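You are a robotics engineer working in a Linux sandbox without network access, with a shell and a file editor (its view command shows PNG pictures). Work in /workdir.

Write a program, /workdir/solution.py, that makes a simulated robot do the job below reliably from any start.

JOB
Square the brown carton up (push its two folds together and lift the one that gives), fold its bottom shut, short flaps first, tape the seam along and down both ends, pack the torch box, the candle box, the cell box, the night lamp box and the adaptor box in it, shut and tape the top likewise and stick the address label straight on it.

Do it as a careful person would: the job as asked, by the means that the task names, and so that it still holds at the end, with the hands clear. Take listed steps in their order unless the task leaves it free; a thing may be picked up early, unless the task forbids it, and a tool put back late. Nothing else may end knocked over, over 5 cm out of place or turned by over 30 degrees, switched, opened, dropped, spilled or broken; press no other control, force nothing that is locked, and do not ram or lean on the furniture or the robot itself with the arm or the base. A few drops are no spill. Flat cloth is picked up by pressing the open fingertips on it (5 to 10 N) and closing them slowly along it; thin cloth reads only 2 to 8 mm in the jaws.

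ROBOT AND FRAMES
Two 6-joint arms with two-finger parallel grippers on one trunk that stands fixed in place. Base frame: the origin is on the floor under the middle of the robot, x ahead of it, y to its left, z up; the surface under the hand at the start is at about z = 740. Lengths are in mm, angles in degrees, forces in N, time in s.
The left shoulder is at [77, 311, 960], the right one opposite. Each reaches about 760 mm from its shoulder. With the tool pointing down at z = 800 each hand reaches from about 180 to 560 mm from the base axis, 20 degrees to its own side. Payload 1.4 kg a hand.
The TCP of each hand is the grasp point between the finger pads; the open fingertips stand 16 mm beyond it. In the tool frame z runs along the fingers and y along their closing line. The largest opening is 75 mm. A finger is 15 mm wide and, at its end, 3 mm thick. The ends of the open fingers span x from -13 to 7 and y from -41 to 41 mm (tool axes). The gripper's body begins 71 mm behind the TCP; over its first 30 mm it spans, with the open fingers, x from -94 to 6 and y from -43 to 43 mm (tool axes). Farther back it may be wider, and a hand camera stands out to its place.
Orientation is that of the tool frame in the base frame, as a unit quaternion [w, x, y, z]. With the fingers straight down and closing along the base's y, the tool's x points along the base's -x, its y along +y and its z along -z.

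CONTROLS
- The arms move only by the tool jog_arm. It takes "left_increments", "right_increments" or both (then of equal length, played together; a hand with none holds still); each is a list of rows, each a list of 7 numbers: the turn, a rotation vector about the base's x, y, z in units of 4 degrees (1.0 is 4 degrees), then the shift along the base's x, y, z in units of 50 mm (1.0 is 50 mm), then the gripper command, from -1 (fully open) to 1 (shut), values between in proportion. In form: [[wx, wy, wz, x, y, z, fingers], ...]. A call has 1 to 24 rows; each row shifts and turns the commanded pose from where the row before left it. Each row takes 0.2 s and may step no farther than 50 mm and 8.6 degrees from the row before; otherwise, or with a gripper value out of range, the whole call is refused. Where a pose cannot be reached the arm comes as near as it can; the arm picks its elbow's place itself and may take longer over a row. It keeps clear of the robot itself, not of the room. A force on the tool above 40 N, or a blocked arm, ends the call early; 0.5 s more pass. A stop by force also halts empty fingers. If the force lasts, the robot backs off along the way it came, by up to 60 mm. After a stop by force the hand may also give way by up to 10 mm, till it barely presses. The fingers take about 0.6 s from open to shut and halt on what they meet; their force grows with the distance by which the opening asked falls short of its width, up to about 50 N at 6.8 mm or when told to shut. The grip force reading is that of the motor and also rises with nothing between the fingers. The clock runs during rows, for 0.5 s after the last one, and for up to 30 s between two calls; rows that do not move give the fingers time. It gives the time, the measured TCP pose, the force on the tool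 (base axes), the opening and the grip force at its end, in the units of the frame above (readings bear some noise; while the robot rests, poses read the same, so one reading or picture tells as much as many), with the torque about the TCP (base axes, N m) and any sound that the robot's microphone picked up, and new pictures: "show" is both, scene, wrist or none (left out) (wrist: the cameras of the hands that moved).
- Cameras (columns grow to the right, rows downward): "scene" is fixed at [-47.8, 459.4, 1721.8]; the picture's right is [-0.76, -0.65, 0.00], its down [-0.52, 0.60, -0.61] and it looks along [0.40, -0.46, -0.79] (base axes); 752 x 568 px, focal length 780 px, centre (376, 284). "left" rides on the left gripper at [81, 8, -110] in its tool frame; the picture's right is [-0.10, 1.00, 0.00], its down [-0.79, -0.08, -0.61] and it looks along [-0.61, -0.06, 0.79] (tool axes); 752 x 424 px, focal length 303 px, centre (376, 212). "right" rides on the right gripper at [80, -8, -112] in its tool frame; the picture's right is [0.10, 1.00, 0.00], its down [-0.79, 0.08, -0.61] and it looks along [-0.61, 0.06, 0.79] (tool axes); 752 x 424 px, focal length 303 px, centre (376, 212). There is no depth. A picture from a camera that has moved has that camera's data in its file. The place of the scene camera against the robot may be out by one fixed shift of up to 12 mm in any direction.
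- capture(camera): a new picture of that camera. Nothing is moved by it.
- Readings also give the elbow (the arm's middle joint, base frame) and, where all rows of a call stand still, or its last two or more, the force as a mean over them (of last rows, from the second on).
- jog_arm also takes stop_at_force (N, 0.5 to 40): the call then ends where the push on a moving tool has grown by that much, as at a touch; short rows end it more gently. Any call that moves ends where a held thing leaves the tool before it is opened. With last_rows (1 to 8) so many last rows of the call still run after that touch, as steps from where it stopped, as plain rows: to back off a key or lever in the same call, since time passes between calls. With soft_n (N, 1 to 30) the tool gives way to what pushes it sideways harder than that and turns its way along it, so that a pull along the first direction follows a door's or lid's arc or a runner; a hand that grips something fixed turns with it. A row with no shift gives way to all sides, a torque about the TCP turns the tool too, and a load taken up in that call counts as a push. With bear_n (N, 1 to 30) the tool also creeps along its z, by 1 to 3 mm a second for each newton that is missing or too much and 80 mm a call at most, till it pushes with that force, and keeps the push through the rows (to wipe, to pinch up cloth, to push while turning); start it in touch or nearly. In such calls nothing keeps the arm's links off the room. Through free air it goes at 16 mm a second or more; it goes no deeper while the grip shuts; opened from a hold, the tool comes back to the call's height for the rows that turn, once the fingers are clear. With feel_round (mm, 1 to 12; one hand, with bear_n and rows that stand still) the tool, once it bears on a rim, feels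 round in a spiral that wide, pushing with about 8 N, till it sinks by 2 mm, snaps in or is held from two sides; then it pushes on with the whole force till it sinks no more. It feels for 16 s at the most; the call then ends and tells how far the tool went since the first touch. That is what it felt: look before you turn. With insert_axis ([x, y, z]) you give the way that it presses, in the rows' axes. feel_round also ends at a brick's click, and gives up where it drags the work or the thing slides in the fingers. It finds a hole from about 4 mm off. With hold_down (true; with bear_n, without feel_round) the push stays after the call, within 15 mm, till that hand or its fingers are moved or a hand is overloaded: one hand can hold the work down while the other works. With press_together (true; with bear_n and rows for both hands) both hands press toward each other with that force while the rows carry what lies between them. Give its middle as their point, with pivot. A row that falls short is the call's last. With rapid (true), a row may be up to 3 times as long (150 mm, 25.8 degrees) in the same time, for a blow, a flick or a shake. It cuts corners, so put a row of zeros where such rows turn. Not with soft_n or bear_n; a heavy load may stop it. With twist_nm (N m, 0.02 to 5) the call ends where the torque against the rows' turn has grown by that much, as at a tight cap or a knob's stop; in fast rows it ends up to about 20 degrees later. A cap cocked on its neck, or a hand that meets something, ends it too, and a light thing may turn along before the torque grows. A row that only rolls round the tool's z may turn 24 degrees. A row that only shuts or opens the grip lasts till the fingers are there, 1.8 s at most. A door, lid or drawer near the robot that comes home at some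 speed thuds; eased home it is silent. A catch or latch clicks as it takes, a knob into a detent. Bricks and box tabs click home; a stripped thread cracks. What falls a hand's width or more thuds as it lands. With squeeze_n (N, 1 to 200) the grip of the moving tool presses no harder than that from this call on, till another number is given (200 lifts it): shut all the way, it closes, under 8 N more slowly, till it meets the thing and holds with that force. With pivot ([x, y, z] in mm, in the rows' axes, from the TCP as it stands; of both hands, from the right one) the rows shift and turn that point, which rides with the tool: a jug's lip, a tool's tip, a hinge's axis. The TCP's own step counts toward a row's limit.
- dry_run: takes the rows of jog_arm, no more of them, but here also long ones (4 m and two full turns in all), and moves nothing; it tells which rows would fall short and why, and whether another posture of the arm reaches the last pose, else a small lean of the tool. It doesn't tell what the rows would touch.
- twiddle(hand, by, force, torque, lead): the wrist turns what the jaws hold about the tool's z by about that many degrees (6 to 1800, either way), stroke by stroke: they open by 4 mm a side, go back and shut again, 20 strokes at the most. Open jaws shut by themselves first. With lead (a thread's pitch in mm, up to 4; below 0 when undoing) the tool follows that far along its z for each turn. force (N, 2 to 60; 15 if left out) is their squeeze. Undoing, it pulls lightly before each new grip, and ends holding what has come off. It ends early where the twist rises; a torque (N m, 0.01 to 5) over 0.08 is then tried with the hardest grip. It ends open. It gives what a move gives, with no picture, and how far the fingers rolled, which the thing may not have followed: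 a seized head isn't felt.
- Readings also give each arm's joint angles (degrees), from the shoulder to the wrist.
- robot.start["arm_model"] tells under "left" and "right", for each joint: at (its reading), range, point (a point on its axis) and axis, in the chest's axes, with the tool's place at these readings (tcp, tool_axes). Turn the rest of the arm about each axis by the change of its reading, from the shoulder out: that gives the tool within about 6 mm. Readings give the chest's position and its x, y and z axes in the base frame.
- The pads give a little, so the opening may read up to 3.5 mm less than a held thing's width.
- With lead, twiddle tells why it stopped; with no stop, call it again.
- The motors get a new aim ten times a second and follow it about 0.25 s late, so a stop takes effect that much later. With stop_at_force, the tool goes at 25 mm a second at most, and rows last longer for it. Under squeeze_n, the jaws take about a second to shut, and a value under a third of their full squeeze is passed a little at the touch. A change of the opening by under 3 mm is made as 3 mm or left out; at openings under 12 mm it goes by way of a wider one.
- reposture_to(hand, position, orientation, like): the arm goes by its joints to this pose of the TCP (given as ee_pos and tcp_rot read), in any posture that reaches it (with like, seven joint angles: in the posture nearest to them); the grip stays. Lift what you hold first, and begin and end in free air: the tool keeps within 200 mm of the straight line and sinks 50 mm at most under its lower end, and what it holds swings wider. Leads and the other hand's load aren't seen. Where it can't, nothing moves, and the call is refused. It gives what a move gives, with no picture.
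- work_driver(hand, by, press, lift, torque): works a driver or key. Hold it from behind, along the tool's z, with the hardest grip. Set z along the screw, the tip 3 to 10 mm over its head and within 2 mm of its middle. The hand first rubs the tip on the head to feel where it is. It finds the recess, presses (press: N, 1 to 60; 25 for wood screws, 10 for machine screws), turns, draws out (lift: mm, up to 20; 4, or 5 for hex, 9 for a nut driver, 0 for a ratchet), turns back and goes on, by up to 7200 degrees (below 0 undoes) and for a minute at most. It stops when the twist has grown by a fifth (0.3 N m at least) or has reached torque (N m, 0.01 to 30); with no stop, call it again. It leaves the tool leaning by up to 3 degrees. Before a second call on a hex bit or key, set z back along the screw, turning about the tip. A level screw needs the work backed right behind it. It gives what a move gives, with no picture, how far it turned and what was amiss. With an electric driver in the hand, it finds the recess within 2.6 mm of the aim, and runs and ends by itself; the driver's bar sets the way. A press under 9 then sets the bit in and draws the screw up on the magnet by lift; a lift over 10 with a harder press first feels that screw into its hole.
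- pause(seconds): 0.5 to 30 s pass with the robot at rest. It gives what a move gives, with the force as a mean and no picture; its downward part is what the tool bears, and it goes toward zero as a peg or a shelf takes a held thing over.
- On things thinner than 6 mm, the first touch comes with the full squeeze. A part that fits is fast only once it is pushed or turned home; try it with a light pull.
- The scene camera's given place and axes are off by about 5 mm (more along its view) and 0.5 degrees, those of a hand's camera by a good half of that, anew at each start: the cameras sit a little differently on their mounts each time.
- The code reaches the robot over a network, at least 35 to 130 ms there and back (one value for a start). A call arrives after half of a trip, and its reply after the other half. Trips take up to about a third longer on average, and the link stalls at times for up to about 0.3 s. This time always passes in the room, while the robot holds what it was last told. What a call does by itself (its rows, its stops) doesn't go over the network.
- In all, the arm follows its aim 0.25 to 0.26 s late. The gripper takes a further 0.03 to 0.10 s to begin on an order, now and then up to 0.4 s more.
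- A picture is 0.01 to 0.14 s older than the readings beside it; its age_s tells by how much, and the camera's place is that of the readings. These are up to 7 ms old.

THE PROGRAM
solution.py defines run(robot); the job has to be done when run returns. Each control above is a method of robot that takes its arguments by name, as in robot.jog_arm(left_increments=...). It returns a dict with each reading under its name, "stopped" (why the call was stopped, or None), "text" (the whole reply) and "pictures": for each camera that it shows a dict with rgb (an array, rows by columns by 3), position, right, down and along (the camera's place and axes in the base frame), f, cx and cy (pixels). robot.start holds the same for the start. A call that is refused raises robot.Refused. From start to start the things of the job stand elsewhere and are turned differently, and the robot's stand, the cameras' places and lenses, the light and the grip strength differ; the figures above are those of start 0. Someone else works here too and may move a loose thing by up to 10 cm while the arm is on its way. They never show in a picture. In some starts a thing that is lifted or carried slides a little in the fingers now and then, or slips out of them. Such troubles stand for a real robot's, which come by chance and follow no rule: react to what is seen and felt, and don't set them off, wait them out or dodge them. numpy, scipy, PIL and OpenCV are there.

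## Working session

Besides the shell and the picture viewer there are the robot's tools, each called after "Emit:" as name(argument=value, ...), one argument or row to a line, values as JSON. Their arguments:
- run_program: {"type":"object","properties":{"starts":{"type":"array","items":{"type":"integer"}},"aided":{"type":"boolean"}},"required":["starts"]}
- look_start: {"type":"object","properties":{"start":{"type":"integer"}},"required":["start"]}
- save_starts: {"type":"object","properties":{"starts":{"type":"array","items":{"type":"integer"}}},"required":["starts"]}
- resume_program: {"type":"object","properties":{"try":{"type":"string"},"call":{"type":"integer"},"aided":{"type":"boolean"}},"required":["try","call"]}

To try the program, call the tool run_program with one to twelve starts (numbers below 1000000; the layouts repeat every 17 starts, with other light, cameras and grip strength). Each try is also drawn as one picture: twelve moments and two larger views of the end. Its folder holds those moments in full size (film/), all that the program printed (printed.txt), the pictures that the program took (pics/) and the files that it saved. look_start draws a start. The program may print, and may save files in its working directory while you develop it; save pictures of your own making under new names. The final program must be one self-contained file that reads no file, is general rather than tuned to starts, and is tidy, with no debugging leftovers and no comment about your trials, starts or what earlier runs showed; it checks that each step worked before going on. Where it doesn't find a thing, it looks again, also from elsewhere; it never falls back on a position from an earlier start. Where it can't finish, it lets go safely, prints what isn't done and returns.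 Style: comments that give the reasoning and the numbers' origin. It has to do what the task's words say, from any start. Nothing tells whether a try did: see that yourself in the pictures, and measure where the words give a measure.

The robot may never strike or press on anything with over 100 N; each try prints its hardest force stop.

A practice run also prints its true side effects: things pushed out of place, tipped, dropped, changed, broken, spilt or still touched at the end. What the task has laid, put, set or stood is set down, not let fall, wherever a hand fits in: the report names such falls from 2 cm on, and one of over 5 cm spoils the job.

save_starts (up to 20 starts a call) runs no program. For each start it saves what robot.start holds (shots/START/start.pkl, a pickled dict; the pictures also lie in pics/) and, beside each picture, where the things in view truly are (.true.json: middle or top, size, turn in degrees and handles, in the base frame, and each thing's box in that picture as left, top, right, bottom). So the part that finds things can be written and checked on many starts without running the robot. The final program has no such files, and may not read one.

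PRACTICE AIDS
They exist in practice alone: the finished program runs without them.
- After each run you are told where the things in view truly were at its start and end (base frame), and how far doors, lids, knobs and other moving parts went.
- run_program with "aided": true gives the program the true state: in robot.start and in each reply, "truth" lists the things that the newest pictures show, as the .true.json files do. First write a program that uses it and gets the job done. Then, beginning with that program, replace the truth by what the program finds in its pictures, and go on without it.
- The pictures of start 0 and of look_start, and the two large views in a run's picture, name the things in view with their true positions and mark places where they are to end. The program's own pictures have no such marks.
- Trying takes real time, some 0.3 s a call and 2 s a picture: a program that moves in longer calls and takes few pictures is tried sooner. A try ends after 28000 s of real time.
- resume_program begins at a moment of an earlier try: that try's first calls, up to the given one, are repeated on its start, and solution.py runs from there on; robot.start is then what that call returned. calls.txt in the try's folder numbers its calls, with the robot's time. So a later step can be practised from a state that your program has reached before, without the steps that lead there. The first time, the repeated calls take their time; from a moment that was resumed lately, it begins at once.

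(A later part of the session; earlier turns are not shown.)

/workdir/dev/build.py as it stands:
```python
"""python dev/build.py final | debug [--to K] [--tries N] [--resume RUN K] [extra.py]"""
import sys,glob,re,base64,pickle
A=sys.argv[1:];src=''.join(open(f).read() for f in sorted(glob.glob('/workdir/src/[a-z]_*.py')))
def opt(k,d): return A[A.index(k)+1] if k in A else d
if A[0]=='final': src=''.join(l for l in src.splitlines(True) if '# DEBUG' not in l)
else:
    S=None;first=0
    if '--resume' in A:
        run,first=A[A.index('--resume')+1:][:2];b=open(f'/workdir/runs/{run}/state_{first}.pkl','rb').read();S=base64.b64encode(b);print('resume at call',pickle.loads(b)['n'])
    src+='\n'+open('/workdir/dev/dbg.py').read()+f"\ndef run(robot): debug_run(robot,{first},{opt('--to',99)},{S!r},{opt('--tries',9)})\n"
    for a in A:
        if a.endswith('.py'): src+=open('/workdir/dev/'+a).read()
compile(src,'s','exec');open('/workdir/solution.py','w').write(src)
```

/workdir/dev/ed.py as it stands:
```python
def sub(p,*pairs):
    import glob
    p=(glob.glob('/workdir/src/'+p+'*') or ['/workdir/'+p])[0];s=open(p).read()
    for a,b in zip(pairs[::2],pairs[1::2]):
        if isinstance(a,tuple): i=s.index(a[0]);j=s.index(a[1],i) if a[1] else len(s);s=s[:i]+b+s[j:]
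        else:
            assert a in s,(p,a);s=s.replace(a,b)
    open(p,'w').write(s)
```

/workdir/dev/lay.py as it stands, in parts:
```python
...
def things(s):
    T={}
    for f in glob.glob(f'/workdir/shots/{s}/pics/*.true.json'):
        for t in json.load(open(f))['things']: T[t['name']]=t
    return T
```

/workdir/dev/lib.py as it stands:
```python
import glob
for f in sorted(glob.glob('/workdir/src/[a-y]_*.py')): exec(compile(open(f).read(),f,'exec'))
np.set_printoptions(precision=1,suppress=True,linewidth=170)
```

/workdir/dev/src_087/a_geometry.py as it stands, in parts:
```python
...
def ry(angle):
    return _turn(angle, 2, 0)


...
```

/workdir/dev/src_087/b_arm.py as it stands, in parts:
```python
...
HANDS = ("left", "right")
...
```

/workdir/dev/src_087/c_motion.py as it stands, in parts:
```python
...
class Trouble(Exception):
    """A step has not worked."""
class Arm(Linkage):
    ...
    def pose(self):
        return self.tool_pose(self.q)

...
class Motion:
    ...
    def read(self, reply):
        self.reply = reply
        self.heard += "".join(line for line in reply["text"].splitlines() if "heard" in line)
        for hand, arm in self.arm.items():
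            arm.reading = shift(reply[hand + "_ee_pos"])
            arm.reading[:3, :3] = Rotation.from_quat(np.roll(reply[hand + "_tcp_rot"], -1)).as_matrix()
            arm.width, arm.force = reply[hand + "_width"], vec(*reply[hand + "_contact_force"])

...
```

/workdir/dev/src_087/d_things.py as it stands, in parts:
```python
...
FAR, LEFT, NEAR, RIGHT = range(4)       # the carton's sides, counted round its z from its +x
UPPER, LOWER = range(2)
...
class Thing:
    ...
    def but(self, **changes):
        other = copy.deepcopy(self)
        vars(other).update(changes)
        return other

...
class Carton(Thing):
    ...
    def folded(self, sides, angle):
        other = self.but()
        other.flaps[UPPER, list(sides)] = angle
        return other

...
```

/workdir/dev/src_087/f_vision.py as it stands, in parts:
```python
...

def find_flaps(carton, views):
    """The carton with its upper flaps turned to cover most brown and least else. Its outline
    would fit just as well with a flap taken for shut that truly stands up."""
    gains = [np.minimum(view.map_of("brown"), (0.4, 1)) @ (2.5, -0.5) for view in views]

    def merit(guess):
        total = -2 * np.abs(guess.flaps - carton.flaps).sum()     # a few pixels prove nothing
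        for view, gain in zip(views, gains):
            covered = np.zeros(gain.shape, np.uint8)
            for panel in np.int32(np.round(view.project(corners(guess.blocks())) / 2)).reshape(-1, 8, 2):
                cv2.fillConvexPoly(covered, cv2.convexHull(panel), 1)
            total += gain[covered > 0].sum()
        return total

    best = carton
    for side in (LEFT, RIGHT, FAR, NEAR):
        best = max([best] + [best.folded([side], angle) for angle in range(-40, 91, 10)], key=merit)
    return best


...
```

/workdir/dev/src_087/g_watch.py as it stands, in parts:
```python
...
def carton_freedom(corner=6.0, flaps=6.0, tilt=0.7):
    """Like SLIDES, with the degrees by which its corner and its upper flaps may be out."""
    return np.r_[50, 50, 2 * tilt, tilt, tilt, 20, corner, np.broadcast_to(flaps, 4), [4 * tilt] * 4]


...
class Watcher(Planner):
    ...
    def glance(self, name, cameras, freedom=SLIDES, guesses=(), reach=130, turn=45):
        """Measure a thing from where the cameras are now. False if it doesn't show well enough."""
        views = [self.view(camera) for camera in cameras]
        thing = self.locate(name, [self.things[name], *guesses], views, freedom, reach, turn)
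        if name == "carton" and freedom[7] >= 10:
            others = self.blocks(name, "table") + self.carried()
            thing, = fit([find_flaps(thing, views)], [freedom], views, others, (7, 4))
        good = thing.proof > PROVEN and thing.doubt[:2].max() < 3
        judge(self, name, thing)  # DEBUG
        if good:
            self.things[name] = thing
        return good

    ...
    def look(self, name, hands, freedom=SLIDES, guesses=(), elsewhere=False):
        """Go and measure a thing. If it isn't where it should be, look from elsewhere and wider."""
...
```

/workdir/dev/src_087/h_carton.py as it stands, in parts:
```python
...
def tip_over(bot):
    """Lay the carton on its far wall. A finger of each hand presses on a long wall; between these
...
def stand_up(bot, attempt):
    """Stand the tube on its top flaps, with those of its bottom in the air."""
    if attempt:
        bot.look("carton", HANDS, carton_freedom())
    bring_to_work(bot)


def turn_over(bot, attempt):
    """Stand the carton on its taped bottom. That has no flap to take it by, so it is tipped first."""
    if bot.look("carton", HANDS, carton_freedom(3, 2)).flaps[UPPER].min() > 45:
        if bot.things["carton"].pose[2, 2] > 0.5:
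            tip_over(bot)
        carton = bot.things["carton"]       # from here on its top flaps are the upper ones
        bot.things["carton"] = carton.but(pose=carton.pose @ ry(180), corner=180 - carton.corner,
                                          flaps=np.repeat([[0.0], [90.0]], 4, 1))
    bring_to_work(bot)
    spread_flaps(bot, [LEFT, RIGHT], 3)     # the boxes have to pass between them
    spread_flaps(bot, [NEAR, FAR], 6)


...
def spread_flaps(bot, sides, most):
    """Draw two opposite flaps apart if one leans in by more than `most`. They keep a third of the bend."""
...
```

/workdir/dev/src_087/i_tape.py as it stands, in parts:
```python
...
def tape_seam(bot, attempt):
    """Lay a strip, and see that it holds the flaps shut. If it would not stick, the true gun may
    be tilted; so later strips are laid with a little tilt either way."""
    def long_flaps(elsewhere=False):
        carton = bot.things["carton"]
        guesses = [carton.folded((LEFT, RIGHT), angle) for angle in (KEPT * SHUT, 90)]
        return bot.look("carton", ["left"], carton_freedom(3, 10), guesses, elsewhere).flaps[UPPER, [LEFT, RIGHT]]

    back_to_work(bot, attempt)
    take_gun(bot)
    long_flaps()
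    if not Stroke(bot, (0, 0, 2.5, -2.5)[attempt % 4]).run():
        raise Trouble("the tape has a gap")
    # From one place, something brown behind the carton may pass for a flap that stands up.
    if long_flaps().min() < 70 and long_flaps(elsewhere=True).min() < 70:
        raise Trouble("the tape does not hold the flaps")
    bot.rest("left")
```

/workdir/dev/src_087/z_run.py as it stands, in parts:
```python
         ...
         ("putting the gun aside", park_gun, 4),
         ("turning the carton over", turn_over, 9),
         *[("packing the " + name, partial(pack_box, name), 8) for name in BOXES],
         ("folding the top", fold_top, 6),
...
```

View /tmp/m.png

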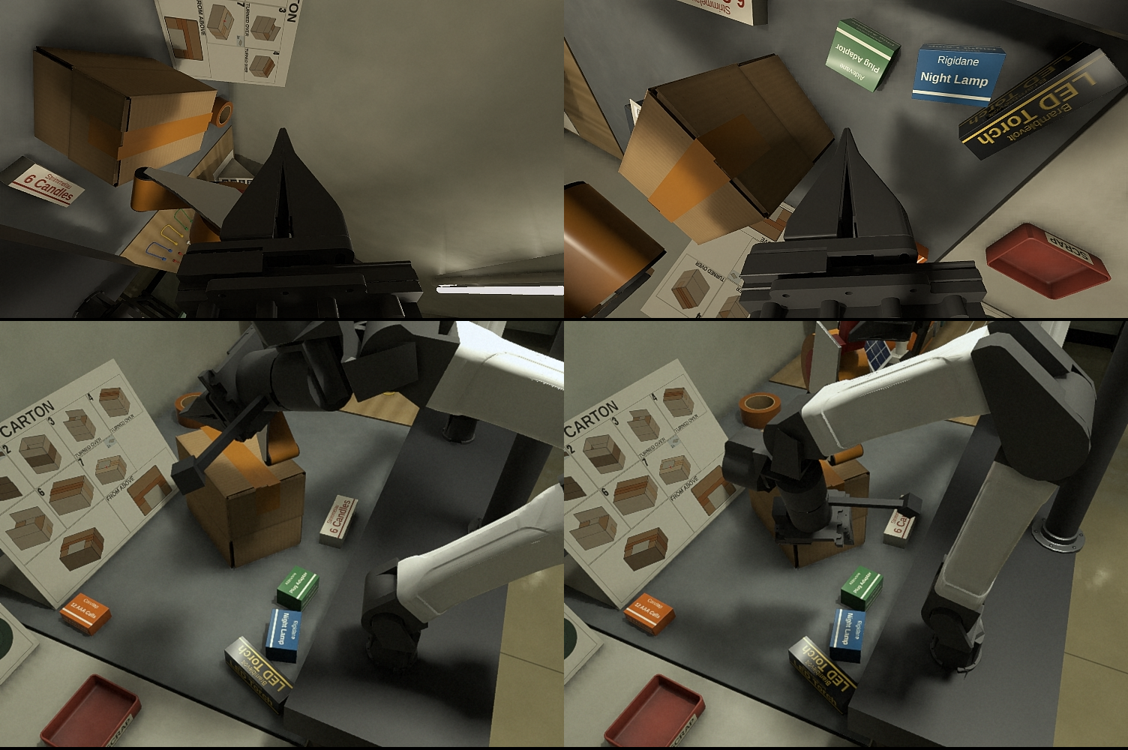

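```bash
cd /workdir; export OMP_NUM_THREADS=1 OPENBLAS_NUM_THREADS=1; python - <<'E'
exec(open('/workdir/dev/ed.py').read())
sub('h_', ('def turn_over(bot, attempt):', '    spread_flaps(bot, [LEFT, RIGHT], 3)'), '''def lay_down(bot, attempt):
    """With its bottom taped, the carton has no flap to take it by until it lies on its side."""
    if bot.look("carton", HANDS, carton_freedom(3, 2)).pose[2, 2] > 0.5:
        tip_over(bot)
    carton = bot.things["carton"]       # from here on its top flaps are the upper ones
    bot.things["carton"] = carton.but(pose=carton.pose @ ry(180), corner=180 - carton.corner,
                                      flaps=np.repeat([[0.0], [90.0]], 4, 1))


def stand_upright(bot, attempt):
    """Stand the carton on its bottom, with its top open."""
    stand_up(bot, attempt)
''')
sub('z_', '''         ("turning the carton over", turn_over, 9),
''', '''         ("tipping the carton over", lay_down, 7),
         ("standing it on its bottom", stand_upright, 9),
''')
sub('i_', '''        return bot.look("carton", ["left"], carton_freedom(3, 10), guesses, elsewhere).flaps[UPPER, [LEFT, RIGHT]]
''', '''        freedom = carton_freedom(3, (0, 10, 0, 10))     # the short flaps lie hidden under them
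        return bot.look("carton", ["left"], freedom, guesses, elsewhere).flaps[UPPER, [LEFT, RIGHT]]
''',
'''        raise Trouble("the tape does not hold the flaps")
''', '''        raise Trouble("the tape does not hold the flaps")
    bot.things["carton"] = bot.things["carton"].folded(range(4), 90)
''')
sub('g_', '''        if name == "carton" and freedom[7] >= 10:
''', '''        if name == "carton" and freedom[7:11].max() >= 10:
''', '''find_flaps(thing, views)]''', '''find_flaps(thing, freedom[7:11] >= 10, views)]''')
sub('f_', '''def find_flaps(carton, views):
    """The carton with its upper flaps turned''', '''def find_flaps(carton, loose, views):
    """The carton with its loose upper flaps turned''',
'''    for side in (LEFT, RIGHT, FAR, NEAR):
        best''', '''    for side in filter(loose.__getitem__, (LEFT, RIGHT, FAR, NEAR)):
        best''')
sub('f_', '''filter(loose.__getitem__, (LEFT, RIGHT, FAR, NEAR))''', '''[side for side in (LEFT, RIGHT, FAR, NEAR) if loose[side]]''')
E
grep -n "turn_over\|find_flaps" -r src dev/*.py | grep -v "^dev/final" | cut -c1-150; sed -n '/^def fit_once/,/^def fit(/p' src/f_* | head -60; sed -n '/^def stand_up(/,/^def lay_down/p' src/h_*; sed -n '/^def spread_flaps/,$p' src/h_*
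```

```text
src/f_vision.py:150:def find_flaps(carton, loose, views):
src/g_watch.py:183:            thing, = fit([find_flaps(thing, freedom[7:11] >= 10, views)], [freedom], views, others, (7, 4))
def fit_once(things, freedoms, views, others, reach, calibrate):
    """Move the things' outlines onto the edges within `reach` mm of them.

    The unknowns, each in units of how far it may be out, are the things' freedoms, a jitter for
    each view and, to calibrate, the cameras' errors. The outlines are linear in them."""
    cameras = list(dict.fromkeys(v.camera for v in views)) if calibrate else []
    freedoms = [freedom + thing.play for thing, freedom in zip(things, freedoms)]
    ends = np.cumsum([0] + [len(f) for f in freedoms] + [6] * len(views) + [18] * len(cameras))
    columns = {id(key): slice(a, b) for key, a, b in zip(things + views + cameras, ends, ends[1:])}
    tiny, outlines, expected = 0.01, [], np.zeros(ends[-1])
    for camera in cameras:
        expected[columns[id(camera)]] = -camera.errors / np.maximum(CAMERA_ERRORS[camera.name], 1e-9)
    for thing, freedom in zip(things, freedoms):
        frames = Outline.frames(thing)
        nudged = [Outline.frames(thing.varied(by)) if by.any() else frames for by in tiny * np.diag(freedom)]
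        hiding = list(others) + [b for t in things if t is not thing for b in t.blocks()]
        for view in views:
            line = Outline(thing, view, hiding, reach)
            if len(line.pixels) < 5:
                continue
            line.thing, line.slopes = thing, np.zeros((ends[-1], len(line.pixels)))
            line.slopes[columns[id(thing)]] = [line.offsets(f, view.pose) / tiny for f in nudged]
            line.slopes[columns[id(view)]] = [line.offsets(frames, view.pose @ twist(by)) / tiny
                                              for by in tiny * np.diag(JITTER)]
            if calibrate:
                line.slopes[columns[id(view.camera)]] = [
                    line.offsets(frames, view.pose_with(view.camera.errors + by)) / tiny
                    for by in tiny * np.diag(CAMERA_ERRORS[view.camera.name])]
            outlines.append(line)
    unknowns = np.zeros(ends[-1])
    for share in np.linspace(1, 0, 14):
        normal, right = np.eye(ends[-1]), expected.copy()
        for line in outlines:
            widest = line.at.shape[1] / 4
            blur = max(1.0, widest / 5) ** (1 - share) * widest ** share
            edge, sure = line.match(unknowns @ line.slopes, blur)
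            normal += (line.slopes * sure) @ line.slopes.T / (1 + blur) ** 2
            right += (line.slopes * sure) @ edge / (1 + blur) ** 2
        unknowns = np.linalg.solve(normal, right)
    for camera in cameras:
        camera.errors = camera.errors + unknowns[columns[id(camera)]] * CAMERA_ERRORS[camera.name]
    for view in views if calibrate else ():
        view.aim()
    for view in views: view.jitter = unknowns[columns[id(view)]] * JITTER  # DEBUG
    fit_once.lines = [(l, unknowns @ l.slopes) for l in outlines]  # DEBUG
    doubts, fitted = np.sqrt(np.diag(inverse(normal))), []
    for thing, freedom in zip(things, freedoms):
        hits = [line.match(unknowns @ line.slopes, 1.2)[1] > 0.4 for line in outlines if line.thing is thing]
        fitted.append(thing.varied(unknowns[columns[id(thing)]] * freedom))
        fitted[-1].proof = np.concatenate(hits + [[False] * 5]).mean()  # the share of it that showed
        fitted[-1].doubt = doubts[columns[id(thing)]] * freedom
    return fitted


def fit(things, freedoms, views, others=(), reaches=(14, 4), calibrate=False):
def stand_up(bot, attempt):
    """Stand the tube on its top flaps, with those of its bottom in the air."""
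    if attempt:
        bot.look("carton", HANDS, carton_freedom())
    bring_to_work(bot)


def lay_down(bot, attempt):
def spread_flaps(bot, sides, most):
    """Draw two opposite flaps apart if one leans in by more than `most`. They keep a third of the bend."""
    for angle in (-22, -32):
        carton = bot.things["carton"]
        if carton.flaps[UPPER, sides].max() <= most or carton.flaps[UPPER].max() > 30:
            break
        pushers = plan_pushers(bot, carton, sides, (SHUT, SHUT))
        bot.rest("right")
        meet_flaps(bot, pushers)
        bot.move({p.hand: p.hook(p.angle, 10)[0] for p in pushers})
        for stage in (angle / 2, angle):
            pushes = {p.hand: (0.8 * resistance(p.side, -stage) * p.flap(stage)[:3, 0], p.hook(stage)[1])
                      for p in pushers}
            bot.move({p.hand: p.hook(stage)[0] for p in pushers}, pushes, 60)
        bot.wait(2)
        peek(bot)  # DEBUG
        bot.move({p.hand: [p.hook(angle / 3, 12)[0], raised(35) @ p.hook(angle / 3, 12)[0]] for p in pushers})
        carton.flaps[UPPER, sides] = angle / 4
        bot.look("carton", HANDS, carton_freedom(3, 15))


def hold_flap(bot, pusher, force):
    """Bear down on a shut flap, which also holds the carton still."""
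    pusher.angle, pusher.bearing = pusher.last + 1, force
    for share in (0.5, 1):
        bot.press(pusher.hand, pusher.touch(pusher.angle), share * force)


def leave_flaps(bot, pushers, rest):
    """Let the flaps spring back against the fingertips, and lift these off."""
    bot.lift_off({p.hand: [p.touch((p.last + rest) / 2, 3)[0], p.touch(rest, 3)[0],
                           raised(15) @ p.touch(rest, 15)[0] @ raised(-20)] for p in pushers}, 100)
    bot.things["carton"].flaps[UPPER, [p.side for p in pushers]] = rest


def shut_last_flap(bot, left, right):
    """The left flap, held down, keeps both short ones out of the right one's way."""
    push_flaps(bot, [right], SHUT, left)
    bot.wait(6)
    leave_flaps(bot, [left, right], KEPT * SHUT)
    if bot.look("carton", HANDS, carton_freedom(3, 15)).flaps[UPPER].min() < 38:
        raise Trouble("a flap sprang open again")


def fold_bottom(bot, attempt):
    """The empty tube slides easily, so opposite flaps are begun at once and the pushes cancel."""
    back_to_work(bot, attempt)
    spread_flaps(bot, [LEFT, RIGHT], 3)
    carton = bot.things["carton"]
    if carton.flaps[UPPER, [LEFT, RIGHT]].max() < 30:
        short = plan_pushers(bot, carton, (NEAR, FAR), (OVERFOLD, OVERFOLD))
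        bot.rest("right")
        meet_flaps(bot, short)
        push_flaps(bot, short, OVERFOLD + 4 * min(attempt, 3))
        bot.wait(8 + 5 * min(attempt, 3))
        leave_flaps(bot, short, KEPT * OVERFOLD)
        carton = bot.look("carton", HANDS, carton_freedom(flaps=15))
        if carton.flaps[UPPER, [NEAR, FAR]].min() < 80:
            raise Trouble("a flap sprang open again")
    left, right = long = plan_pushers(bot, carton, (LEFT, RIGHT), (SHUT, SHUT))
    bot.rest("right")
    meet_flaps(bot, long)
    if left.angle < 35:
        push_flaps(bot, long, 42)
        right.bearing = 2.5
        push_flaps(bot, [left], 60, right)
        right.angle, right.bearing = right.angle - 12, 0    # it springs back by that much
    push_flaps(bot, [left], 86, right)
    hold_flap(bot, left, 20)
    shut_last_flap(bot, left, right)


def make_way(bot, holder, left):
    """Swing the hand that holds a short flap out of the left flap's way, about its fingertips.
    The right flap may be brushed aside by it."""
    carton = bot.things["carton"].folded([RIGHT], -12)
    swept = [carton.folded([LEFT], angle).panel(LEFT, UPPER) for angle in np.linspace(15, SHUT, 7)]
    balls = hand_balls(0)
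    balls[:, 3] += 0.2 * np.minimum(TIP - balls[:, 2], 90)      # for a true lean that is 10 degrees off

    def swung(by):
        return Pusher("right", holder.carton, holder.side, holder.last, holder.row + by @ np.eye(7)[1:6:2])

    def risk(by):
        held = {"right": swung(by).touch(holder.last)[0]}
        total = nearness(gaps(move_balls(held["right"], balls), swept).min(-1), 4) + 0.1 * norm(by / 30) ** 2
        total = total + bot.risk(held, 0, bot.blocks("carton") + [carton.panel(RIGHT, UPPER)], alone=True)
        return total + sum(bot.risk({"left": tool, **held}, {"left": FORK, "right": 0}, [], margin=4)
                           for tool in [left.over()] + [left.touch(angle)[0] for angle in (30, 60, SHUT)]) / 2

    holder.row = swung(choose(risk, (-20, -10, -40), (20, 25, 40), "make way for the flap")).row
    hold_flap(bot, holder, holder.bearing)


def fold_top(bot, attempt):
    """The boxes lie under the far flap, so it can't be creased hard enough to stay down. The right
    hand holds it until the left long flap lies on it."""
    if not attempt:
        bot.look("carton", HANDS, carton_freedom(3, 15))
    back_to_work(bot, attempt)
    spread_flaps(bot, [LEFT, RIGHT], 3 - 2 * min(attempt, 1))
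    carton, far = bot.things["carton"], None
    left, right = plan_pushers(bot, carton.folded((NEAR, FAR), 90), (LEFT, RIGHT), (SHUT, SHUT), (-12, 10))
    bot.rest("right")
    if left.angle < 30:
        close, far = short = plan_pushers(bot, carton, (NEAR, FAR), (OVERFOLD, 98), (20, -24))
        meet_flaps(bot, short)
        push_flaps(bot, short, 96)
        hold_flap(bot, far, 25)
        push_flaps(bot, [close], OVERFOLD + 4 * min(attempt, 3), far)
        bot.wait(8 + 5 * min(attempt, 3))
        leave_flaps(bot, [close], KEPT * OVERFOLD)
        make_way(bot, far, left)
    meet_flaps(bot, [left])
    push_flaps(bot, [left], 86, far)
    hold_flap(bot, left, 22)
    if far:
        leave_flaps(bot, [far], 86)
    meet_flaps(bot, [right])
    shut_last_flap(bot, left, right)
```

```bash
cd /workdir; export OMP_NUM_THREADS=1 OPENBLAS_NUM_THREADS=1; cat dev/ends.py; python dev/ends.py 87; cat runs/087_start*/printed.txt | cut -c1-100; grep -v "jog_arm$\|capture$\|reposture_to$\|pause$" runs/087_start247/calls.txt | head; python dev/sim.py 3,12 --over 20
```

```text
"""python dev/ends.py RUN [starts]: last left-camera and scene pictures of each start"""
import sys,glob,os
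from PIL import Image,ImageDraw
runs=[d for d in sorted(glob.glob('/workdir/runs/%03d_start*'%int(sys.argv[1]))) if len(sys.argv)<3 or d.split('start')[1] in sys.argv[2:]]
W=Image.new('RGB',(4*470,(len(runs)+3)//4*330))
for i,d in enumerate(runs):
    p=sorted(glob.glob(d+'/pics/*left.png'),key=lambda f:int(os.path.basename(f).split('_')[0]))[-1]
    im=Image.open(p).convert('RGB')
    import numpy as np
    a=np.array(im).astype(int);m=(a[...,0]-a[...,2]>45)&(a[...,0]>110);ys,xs=np.nonzero(m)
    cx=int(np.clip(np.median(xs),235,752-235));im=im.crop((cx-235,0,cx+235,330))
    ImageDraw.Draw(im).text((3,3),os.path.basename(d),fill='yellow');W.paste(im,(i%4*470,i//4*330))
W.save('/tmp/m.png')
Stopped: no room to pack the torch box. Not done: packing the torch box; packing the candle box; pac
12 ok sim 793s calls 447 pics 163 cpu 81s
3 ok sim 811s calls 459 pics 166 cpu 81s
```

View /tmp/m.png

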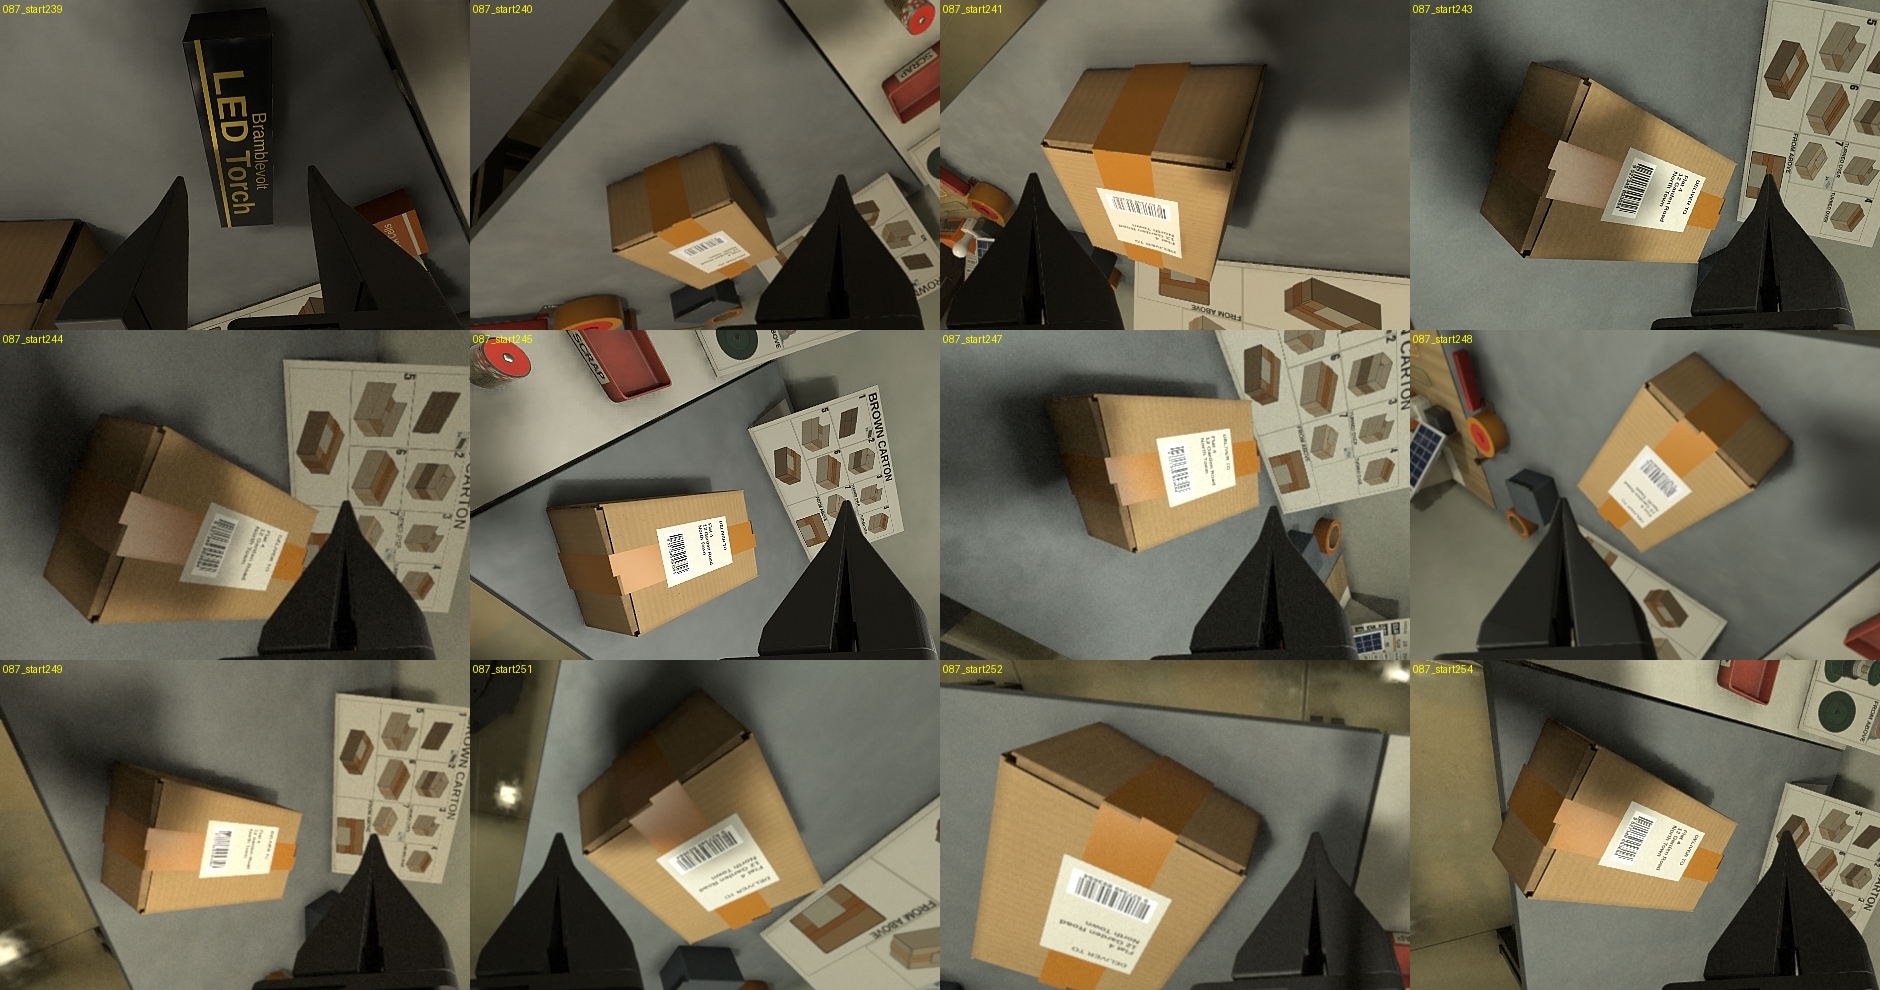

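```bash
cd /workdir; cp -r src dev/src_088; grep -n "STEPS" dev/dbg.py | cut -c1-160; python dev/build.py debug --tries 14
```

```text
85:        for k,(name,step,n) in list(enumerate(STEPS))[first:last]:
```

Emit:
run_program(
  starts=[255,256,259,261,262,263,265,267,269,270,271,273],
)

```text
start 255: the program ran to its end; ended at 1234 s after 807 calls; force stops 0; side effects: none; picture: runs/088_start255/film.png
truly, at the start (base frame, mm): brown carton middle [357.0, -87.0, 742.0], turned -98.0 degrees; torch box middle [278.0, 232.0, 759.0], turned 166.0 degrees; brown carton inside top [313.0, -81.0, 818.0], turned -98.0 degrees; candle box middle [258.0, 123.0, 755.0], turned 158.0 degrees; cell box middle [394.0, 113.0, 752.0], turned -142.0 degrees; night lamp box middle [498.0, 177.0, 760.0], turned 177.0 degrees; adaptor box middle [508.0, 80.0, 760.0], turned -115.0 degrees; address label middle [618.0, -350.0, 815.0], turned -74.0 degrees; leaking battery middle [325.0, 430.0, 771.0], turned -90.0 degrees; lantern hood middle [405.0, 580.0, 874.0], turned -90.0 degrees; brown carton back wall middle [337.0, -236.0, 751.0], turned to 178.0 degrees (shut 90.0, open 0.0); lantern globe middle [405.0, 580.0, 834.0], turned -90.0 degrees; reflector middle [405.0, 580.0, 820.0], turned -90.0 degrees; lamp unit middle [405.0, 580.0, 821.0], turned -90.0 degrees; brown carton back top flap middle [425.0, -247.0, 751.0], turned to 0.0 degrees (shut 90.0, open 0.0); brown carton right wall middle [333.0, -271.0, 744.0], turned to 2.0 degrees (shut 90.0, open 0.0)
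truly, at the end (base frame, mm): brown carton middle [417.0, 8.0, 792.0], turned 154.0 degrees; address label middle [453.0, 78.0, 845.0], turned -116.0 degrees; lantern hood middle [405.0, 580.0, 874.0], turned -90.0 degrees; leaking battery middle [325.0, 430.0, 771.0], turned -90.0 degrees; red tape gun middle [392.0, -435.0, 769.0], turned -4.0 degrees; brown carton right top flap middle [382.0, 112.0, 837.0], turned to 93.6 degrees (shut 90.0, open 0.0); lantern globe middle [405.0, 580.0, 834.0], turned -90.0 degrees; brown carton back top flap middle [462.0, 114.0, 843.0], turned to 90.3 degrees (shut 90.0, open 0.0); reflector middle [405.0, 580.0, 820.0], turned -90.0 degrees; brown carton right wall middle [348.0, 128.0, 792.0], turned to 87.5 degrees (shut 90.0, open 0.0); lamp unit middle [405.0, 580.0, 821.0], turned -90.0 degrees; scrap tray middle [475.0, 415.0, 755.0], turned -93.0 degrees; screw collar middle [405.0, 580.0, 797.0], turned -90.0 degrees; brown carton back wall middle [479.0, 149.0, 792.0], turned to 92.5 degrees (shut 90.0, open 0.0); brown carton front top flap middle [434.0, 42.0, 843.0], turned to 90.3 degrees (shut 90.0, open 0.0); lantern base middle [405.0, 580.0, 766.0], turned -90.0 degrees
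truly, parts that move: brown carton back wall turns from 90 (shut) to 0 (open) degrees: 178 at the start, 45 to 178 on the way, 92.5 at the end; brown carton back top flap turns from 90 (shut) to 0 (open) degrees: 0 at the start, -0.9 to 90.4 on the way, 90.3 at the end; brown carton right wall turns from 90 (shut) to 0 (open) degrees: 2 at the start, 2 to 135 on the way, 87.5 at the end; brown carton back bottom flap turns from 90 (shut) to 0 (open) degrees: 0 at the start, -10.2 to 90.4 on the way, 90.3 at the end; brown carton left wall turns from 90 (shut) to 0 (open) degrees: 2 at the start, 2 to 135 on the way, 87.5 at the end; brown carton front top flap turns from 90 (shut) to 0 (open) degrees: 0 at the start, -2.5 to 90.4 on the way, 90.3 at the end; brown carton right top flap turns from 90 (shut) to 0 (open) degrees: -0 at the start, -0 to 154.8 on the way, 93.6 at the end; brown carton left top flap turns from 90 (shut) to 0 (open) degrees: 0 at the start, -2.8 to 101.1 on the way, 90 at the end

start 256: the program ran to its end; ended at 1482 s after 974 calls; force stops 0; side effects: none; picture: runs/088_start256/film.png
truly, at the start (base frame, mm): brown carton middle [285.0, -4.0, 742.0], turned -91.0 degrees; torch box middle [236.0, 354.0, 759.0], turned -23.0 degrees; brown carton inside top [241.0, -3.0, 818.0], turned -91.0 degrees; candle box middle [294.0, 196.0, 755.0], turned -8.0 degrees; cell box middle [460.0, 220.0, 752.0], turned -161.0 degrees; night lamp box middle [463.0, 332.0, 760.0], turned -158.0 degrees; adaptor box middle [513.0, 43.0, 760.0], turned 20.0 degrees; address label middle [503.0, -177.0, 815.0], turned -105.0 degrees; brown carton back wall middle [283.0, -154.0, 751.0], turned to 178.0 degrees (shut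 90.0, open 0.0); brown carton left wall middle [286.0, 31.0, 748.0], turned to 2.0 degrees (shut 90.0, open 0.0); brown carton front bottom flap middle [196.0, -3.0, 742.0], turned to 0.0 degrees (shut 90.0, open 0.0); brown carton back bottom flap middle [194.0, -153.0, 751.0], turned to 0.0 degrees (shut 90.0, open 0.0); brown carton left bottom flap middle [201.0, 32.0, 748.0], turned to 0.0 degrees (shut 90.0, open 0.0); brown carton front top flap middle [374.0, -5.0, 742.0], turned to 0.0 degrees (shut 90.0, open 0.0); brown carton back top flap middle [372.0, -155.0, 751.0], turned to 0.0 degrees (shut 90.0, open 0.0); brown carton left top flap middle [371.0, 30.0, 748.0], turned to 0.0 degrees (shut 90.0, open 0.0)
truly, at the end (base frame, mm): brown carton middle [407.0, 1.0, 792.0], turned 156.0 degrees; address label middle [431.0, 76.0, 845.0], turned -112.0 degrees; red tape gun middle [351.0, -389.0, 769.0], turned 6.0 degrees; brown carton right top flap middle [369.0, 104.0, 839.0], turned to 90.9 degrees (shut 90.0, open 0.0); brown carton back top flap middle [449.0, 108.0, 843.0], turned to 90.3 degrees (shut 90.0, open 0.0); leaking battery middle [275.0, 530.0, 771.0], turned -90.0 degrees; brown carton right wall middle [334.0, 118.0, 792.0], turned to 87.5 degrees (shut 90.0, open 0.0); brown carton back wall middle [464.0, 143.0, 792.0], turned to 92.5 degrees (shut 90.0, open 0.0); scrap tray middle [425.0, 515.0, 755.0], turned -93.0 degrees; lantern hood middle [355.0, 680.0, 874.0], turned -90.0 degrees; label feeder middle [529.0, -184.0, 777.0], turned -104.0 degrees; brown carton front top flap middle [423.0, 35.0, 843.0], turned to 90.2 degrees (shut 90.0, open 0.0); lantern globe middle [355.0, 680.0, 834.0], turned -90.0 degrees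; reflector middle [355.0, 680.0, 820.0], turned -90.0 degrees; lamp unit middle [355.0, 680.0, 821.0], turned -90.0 degrees; brown carton left top flap middle [502.0, 40.0, 839.0], turned to 89.9 degrees (shut 90.0, open 0.0)
truly, parts that move: brown carton back wall turns from 90 (shut) to 0 (open) degrees: 178 at the start, 45 to 178 on the way, 92.5 at the end; brown carton left wall turns from 90 (shut) to 0 (open) degrees: 2 at the start, 2 to 99.1 on the way, 87.5 at the end; brown carton front bottom flap turns from 90 (shut) to 0 (open) degrees: 0 at the start, -15.3 to 90.4 on the way, 90 at the end; brown carton back bottom flap turns from 90 (shut) to 0 (open) degrees: 0 at the start, -18.7 to 90.4 on the way, 90 at the end; brown carton left bottom flap turns from 90 (shut) to 0 (open) degrees: 0 at the start, -0.3 to 152.1 on the way, 89.7 at the end; brown carton front top flap turns from 90 (shut) to 0 (open) degrees: 0 at the start, -2.3 to 90.4 on the way, 90.2 at the end; brown carton back top flap turns from 90 (shut) to 0 (open) degrees: 0 at the start, -1.2 to 90.4 on the way, 90.3 at the end; brown carton left top flap turns from 90 (shut) to 0 (open) degrees: 0 at the start, -3.4 to 100.8 on the way, 89.9 at the end

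start 259: the program ran to its end; ended at 1581 s after 1048 calls; force stops 0; side effects: none; picture: runs/088_start259/film.png
truly, at the start (base frame, mm): brown carton middle [379.0, 41.0, 742.0], turned -103.0 degrees; torch box middle [344.0, 352.0, 759.0], turned -49.0 degrees; brown carton inside top [335.0, 51.0, 818.0], turned -103.0 degrees; candle box middle [366.0, 217.0, 755.0], turned -7.0 degrees; cell box middle [452.0, 317.0, 752.0], turned 84.0 degrees; night lamp box middle [585.0, 126.0, 760.0], turned -53.0 degrees; adaptor box middle [523.0, 226.0, 760.0], turned -73.0 degrees; address label middle [538.0, -218.0, 815.0], turned -102.0 degrees; brown carton back bottom flap middle [259.0, -86.0, 751.0], turned to 0.0 degrees (shut 90.0, open 0.0); brown carton back wall middle [346.0, -105.0, 751.0], turned to 178.0 degrees (shut 90.0, open 0.0); brown carton right bottom flap middle [255.0, -121.0, 744.0], turned to -0.0 degrees (shut 90.0, open 0.0); brown carton right wall middle [338.0, -139.0, 744.0], turned to 2.0 degrees (shut 90.0, open 0.0); brown carton front bottom flap middle [292.0, 61.0, 742.0], turned to 0.0 degrees (shut 90.0, open 0.0); brown carton left bottom flap middle [303.0, 94.0, 748.0], turned to 0.0 degrees (shut 90.0, open 0.0); brown carton left wall middle [386.0, 76.0, 748.0], turned to 2.0 degrees (shut 90.0, open 0.0); brown carton back top flap middle [433.0, -124.0, 751.0], turned to 0.0 degrees (shut 90.0, open 0.0)
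truly, at the end (base frame, mm): brown carton middle [482.0, 166.0, 792.0], turned -24.0 degrees; address label middle [459.0, 98.0, 845.0], turned -111.0 degrees; brown carton left top flap middle [387.0, 126.0, 839.0], turned to 90.6 degrees (shut 90.0, open 0.0); red tape gun middle [425.0, -413.0, 769.0], turned -1.0 degrees; leaking battery middle [325.0, 480.0, 771.0], turned -90.0 degrees; brown carton front top flap middle [466.0, 131.0, 843.0], turned to 90.3 degrees (shut 90.0, open 0.0); brown carton left wall middle [351.0, 140.0, 792.0], turned to 87.4 degrees (shut 90.0, open 0.0); lantern hood middle [405.0, 630.0, 874.0], turned -90.0 degrees; lantern globe middle [405.0, 630.0, 834.0], turned -90.0 degrees; scrap tray middle [475.0, 465.0, 755.0], turned -93.0 degrees; label feeder middle [564.0, -224.0, 777.0], turned -102.0 degrees; brown carton back top flap middle [441.0, 58.0, 843.0], turned to 90.2 degrees (shut 90.0, open 0.0); reflector middle [405.0, 630.0, 820.0], turned -90.0 degrees; lamp unit middle [405.0, 630.0, 821.0], turned -90.0 degrees; screw collar middle [405.0, 630.0, 797.0], turned -90.0 degrees; brown carton right top flap middle [520.0, 63.0, 839.0], turned to 90.0 degrees (shut 90.0, open 0.0)
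truly, parts that move: brown carton back bottom flap turns from 90 (shut) to 0 (open) degrees: 0 at the start, -9.7 to 90.3 on the way, 90 at the end; brown carton back wall turns from 90 (shut) to 0 (open) degrees: 178 at the start, 45 to 178 on the way, 92.6 at the end; brown carton right bottom flap turns from 90 (shut) to 0 (open) degrees: -0 at the start, -0.9 to 146.8 on the way, 89.7 at the end; brown carton right wall turns from 90 (shut) to 0 (open) degrees: 2 at the start, 2 to 135 on the way, 87.4 at the end; brown carton front bottom flap turns from 90 (shut) to 0 (open) degrees: 0 at the start, -4.5 to 90.3 on the way, 90 at the end; brown carton left bottom flap turns from 90 (shut) to 0 (open) degrees: 0 at the start, 0 to 147.7 on the way, 89.7 at the end; brown carton left wall turns from 90 (shut) to 0 (open) degrees: 2 at the start, 2 to 99.6 on the way, 87.4 at the end; brown carton back top flap turns from 90 (shut) to 0 (open) degrees: 0 at the start, -4.4 to 90.4 on the way, 90.2 at the end

start 261: the program ran to its end; ended at 1168 s after 792 calls; force stops 0; side effects: none; picture: runs/088_start261/film.png
truly, at the start (base frame, mm): brown carton middle [321.0, -77.0, 742.0], turned -100.0 degrees; torch box middle [348.0, 267.0, 759.0], turned 23.0 degrees; brown carton inside top [277.0, -70.0, 818.0], turned -100.0 degrees; candle box middle [276.0, 131.0, 755.0], turned 118.0 degrees; cell box middle [535.0, 255.0, 752.0], turned 120.0 degrees; night lamp box middle [479.0, 120.0, 760.0], turned 17.0 degrees; adaptor box middle [550.0, -137.0, 760.0], turned 76.0 degrees; address label middle [560.0, -283.0, 815.0], turned -107.0 degrees; leaking battery middle [325.0, 430.0, 771.0], turned -90.0 degrees; lantern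 hood middle [405.0, 580.0, 874.0], turned -90.0 degrees; brown carton back wall middle [296.0, -225.0, 751.0], turned to 178.0 degrees (shut 90.0, open 0.0); brown carton back top flap middle [383.0, -240.0, 751.0], turned to 0.0 degrees (shut 90.0, open 0.0); lantern globe middle [405.0, 580.0, 834.0], turned -90.0 degrees; reflector middle [405.0, 580.0, 820.0], turned -90.0 degrees; lamp unit middle [405.0, 580.0, 821.0], turned -90.0 degrees; brown carton front top flap middle [408.0, -92.0, 742.0], turned to 0.0 degrees (shut 90.0, open 0.0)
truly, at the end (base frame, mm): brown carton middle [481.0, 120.0, 792.0], turned -30.0 degrees; address label middle [453.0, 50.0, 845.0], turned -119.0 degrees; lantern hood middle [405.0, 580.0, 874.0], turned -90.0 degrees; leaking battery middle [325.0, 430.0, 771.0], turned -90.0 degrees; lantern globe middle [405.0, 580.0, 834.0], turned -90.0 degrees; brown carton left top flap middle [383.0, 90.0, 839.0], turned to 90.9 degrees (shut 90.0, open 0.0); reflector middle [405.0, 580.0, 820.0], turned -90.0 degrees; lamp unit middle [405.0, 580.0, 821.0], turned -90.0 degrees; brown carton front top flap middle [462.0, 87.0, 843.0], turned to 90.3 degrees (shut 90.0, open 0.0); red tape gun middle [431.0, -464.0, 769.0], turned -6.0 degrees; scrap tray middle [475.0, 415.0, 755.0], turned -93.0 degrees; brown carton left wall middle [349.0, 108.0, 792.0], turned to 87.4 degrees (shut 90.0, open 0.0); screw collar middle [405.0, 580.0, 797.0], turned -90.0 degrees; lantern base middle [405.0, 580.0, 766.0], turned -90.0 degrees; brown carton back top flap middle [430.0, 17.0, 843.0], turned to 90.2 degrees (shut 90.0, open 0.0); label feeder middle [585.0, -291.0, 777.0], turned -107.0 degrees
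truly, parts that move: brown carton back wall turns from 90 (shut) to 0 (open) degrees: 178 at the start, 45 to 178 on the way, 92.6 at the end; brown carton back top flap turns from 90 (shut) to 0 (open) degrees: 0 at the start, -3.2 to 90.4 on the way, 90.2 at the end; brown carton front top flap turns from 90 (shut) to 0 (open) degrees: 0 at the start, -1.5 to 90.4 on the way, 90.3 at the end; brown carton left top flap turns from 90 (shut) to 0 (open) degrees: 0 at the start, 0 to 150.6 on the way, 90.9 at the end; brown carton left wall turns from 90 (shut) to 0 (open) degrees: 2 at the start, 2 to 94 on the way, 87.4 at the end; brown carton back bottom flap turns from 90 (shut) to 0 (open) degrees: 0 at the start, -13.4 to 90.4 on the way, 90 at the end; brown carton front bottom flap turns from 90 (shut) to 0 (open) degrees: 0 at the start, -2.9 to 90.3 on the way, 90 at the end; brown carton left bottom flap turns from 90 (shut) to 0 (open) degrees: 0 at the start, 0 to 144 on the way, 89.7 at the end

start 262: the program ran to its end; ended at 1516 s after 1010 calls; force stops 0; side effects: none; picture: runs/088_start262/film.png
truly, at the start (base frame, mm): brown carton middle [459.0, -157.0, 742.0], turned -89.0 degrees; torch box middle [555.0, 4.0, 759.0], turned -3.0 degrees; brown carton inside top [414.0, -158.0, 818.0], turned -89.0 degrees; candle box middle [373.0, 42.0, 755.0], turned 155.0 degrees; cell box middle [548.0, 123.0, 752.0], turned 152.0 degrees; night lamp box middle [455.0, 157.0, 760.0], turned -102.0 degrees; adaptor box middle [703.0, 127.0, 760.0], turned -91.0 degrees; address label middle [688.0, -383.0, 815.0], turned -102.0 degrees; lantern hood middle [505.0, 480.0, 874.0], turned -90.0 degrees; leaking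 battery middle [425.0, 330.0, 771.0], turned -90.0 degrees; lantern globe middle [505.0, 480.0, 834.0], turned -90.0 degrees; reflector middle [505.0, 480.0, 820.0], turned -90.0 degrees; lamp unit middle [505.0, 480.0, 821.0], turned -90.0 degrees; screw collar middle [505.0, 480.0, 797.0], turned -90.0 degrees; brown carton left bottom flap middle [374.0, -123.0, 748.0], turned to 0.0 degrees (shut 90.0, open 0.0); brown carton front bottom flap middle [370.0, -158.0, 742.0], turned to 0.0 degrees (shut 90.0, open 0.0)
truly, at the end (base frame, mm): brown carton middle [412.0, 7.0, 792.0], turned 154.0 degrees; address label middle [449.0, 79.0, 845.0], turned -114.0 degrees; lantern hood middle [505.0, 480.0, 874.0], turned -90.0 degrees; leaking battery middle [425.0, 330.0, 771.0], turned -90.0 degrees; lantern globe middle [505.0, 480.0, 834.0], turned -90.0 degrees; brown carton right top flap middle [377.0, 111.0, 836.0], turned to 94.3 degrees (shut 90.0, open 0.0); reflector middle [505.0, 480.0, 820.0], turned -90.0 degrees; lamp unit middle [505.0, 480.0, 821.0], turned -90.0 degrees; brown carton back top flap middle [456.0, 114.0, 843.0], turned to 90.3 degrees (shut 90.0, open 0.0); brown carton right wall middle [342.0, 126.0, 792.0], turned to 87.4 degrees (shut 90.0, open 0.0); screw collar middle [505.0, 480.0, 797.0], turned -90.0 degrees; brown carton back wall middle [473.0, 148.0, 792.0], turned to 92.6 degrees (shut 90.0, open 0.0); brown carton front top flap middle [429.0, 41.0, 843.0], turned to 90.2 degrees (shut 90.0, open 0.0); lantern base middle [505.0, 480.0, 766.0], turned -90.0 degrees; scrap tray middle [575.0, 315.0, 755.0], turned -93.0 degrees; brown carton left top flap middle [508.0, 44.0, 839.0], turned to 90.0 degrees (shut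 90.0, open 0.0)
truly, parts that move: brown carton left bottom flap turns from 90 (shut) to 0 (open) degrees: 0 at the start, 0 to 146.7 on the way, 89.7 at the end; brown carton front bottom flap turns from 90 (shut) to 0 (open) degrees: 0 at the start, -4.5 to 90.3 on the way, 90 at the end; brown carton back bottom flap turns from 90 (shut) to 0 (open) degrees: 0 at the start, -7.5 to 90.3 on the way, 90 at the end; brown carton left wall turns from 90 (shut) to 0 (open) degrees: 2 at the start, 2 to 134.9 on the way, 87.4 at the end; brown carton back wall turns from 90 (shut) to 0 (open) degrees: 178 at the start, 45 to 178 on the way, 92.6 at the end; brown carton back top flap turns from 90 (shut) to 0 (open) degrees: 0 at the start, -0.8 to 90.4 on the way, 90.3 at the end; brown carton left top flap turns from 90 (shut) to 0 (open) degrees: 0 at the start, -3.8 to 100.7 on the way, 90 at the end; brown carton front top flap turns from 90 (shut) to 0 (open) degrees: 0 at the start, -4.5 to 90.4 on the way, 90.2 at the end

start 263: the program ran to its end; ended at 1215 s after 793 calls; force stops 0; side effects: none; picture: runs/088_start263/film.png
truly, at the start (base frame, mm): brown carton middle [432.0, 21.0, 742.0], turned -119.0 degrees; torch box middle [355.0, 309.0, 759.0], turned 134.0 degrees; brown carton inside top [393.0, 43.0, 818.0], turned -119.0 degrees; candle box middle [325.0, 206.0, 755.0], turned -2.0 degrees; cell box middle [480.0, 302.0, 752.0], turned -168.0 degrees; night lamp box middle [574.0, 205.0, 760.0], turned -175.0 degrees; adaptor box middle [624.0, 298.0, 760.0], turned -56.0 degrees; address label middle [601.0, -161.0, 815.0], turned -85.0 degrees; red tape gun middle [420.0, -336.0, 769.0], turned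 -11.0 degrees; brown carton left bottom flap middle [374.0, 93.0, 748.0], turned to 0.0 degrees (shut 90.0, open 0.0); brown carton front bottom flap middle [354.0, 64.0, 742.0], turned to 0.0 degrees (shut 90.0, open 0.0); brown carton left wall middle [449.0, 52.0, 748.0], turned to 2.0 degrees (shut 90.0, open 0.0); brown carton right top flap middle [418.0, -182.0, 744.0], turned to -0.0 degrees (shut 90.0, open 0.0); brown carton right wall middle [343.0, -141.0, 744.0], turned to 2.0 degrees (shut 90.0, open 0.0); brown carton back top flap middle [438.0, -153.0, 751.0], turned to 0.0 degrees (shut 90.0, open 0.0); leaking battery middle [375.0, 530.0, 771.0], turned -90.0 degrees
truly, at the end (base frame, mm): brown carton middle [489.0, 142.0, 792.0], turned -30.0 degrees; address label middle [452.0, 79.0, 845.0], turned -119.0 degrees; red tape gun middle [420.0, -335.0, 769.0], turned -11.0 degrees; brown carton left top flap middle [391.0, 112.0, 839.0], turned to 90.0 degrees (shut 90.0, open 0.0); brown carton front top flap middle [471.0, 109.0, 843.0], turned to 90.3 degrees (shut 90.0, open 0.0); brown carton left wall middle [357.0, 129.0, 792.0], turned to 87.4 degrees (shut 90.0, open 0.0); leaking battery middle [375.0, 530.0, 771.0], turned -90.0 degrees; brown carton back top flap middle [438.0, 39.0, 843.0], turned to 90.3 degrees (shut 90.0, open 0.0); lantern hood middle [455.0, 680.0, 874.0], turned -90.0 degrees; scrap tray middle [525.0, 515.0, 755.0], turned -93.0 degrees; lantern globe middle [455.0, 680.0, 834.0], turned -90.0 degrees; brown carton right top flap middle [518.0, 36.0, 839.0], turned to 90.0 degrees (shut 90.0, open 0.0); reflector middle [455.0, 680.0, 820.0], turned -90.0 degrees
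truly, parts that move: brown carton left bottom flap turns from 90 (shut) to 0 (open) degrees: 0 at the start, -0.1 to 147.5 on the way, 89.7 at the end; brown carton front bottom flap turns from 90 (shut) to 0 (open) degrees: 0 at the start, -2.3 to 90.3 on the way, 90 at the end; brown carton left wall turns from 90 (shut) to 0 (open) degrees: 2 at the start, 2 to 100.2 on the way, 87.4 at the end; brown carton right top flap turns from 90 (shut) to 0 (open) degrees: -0 at the start, -2.4 to 100.9 on the way, 90 at the end; brown carton right wall turns from 90 (shut) to 0 (open) degrees: 2 at the start, 2 to 134.9 on the way, 87.4 at the end; brown carton back top flap turns from 90 (shut) to 0 (open) degrees: 0 at the start, -3.8 to 90.3 on the way, 90.3 at the end; brown carton back wall turns from 90 (shut) to 0 (open) degrees: 178 at the start, 45.1 to 178 on the way, 92.6 at the end; brown carton right bottom flap turns from 90 (shut) to 0 (open) degrees: -0 at the start, -0.6 to 145.5 on the way, 89.7 at the end

start 265: the program ran to its end; ended at 1228 s after 800 calls; force stops 0; side effects: none; picture: runs/088_start265/film.png
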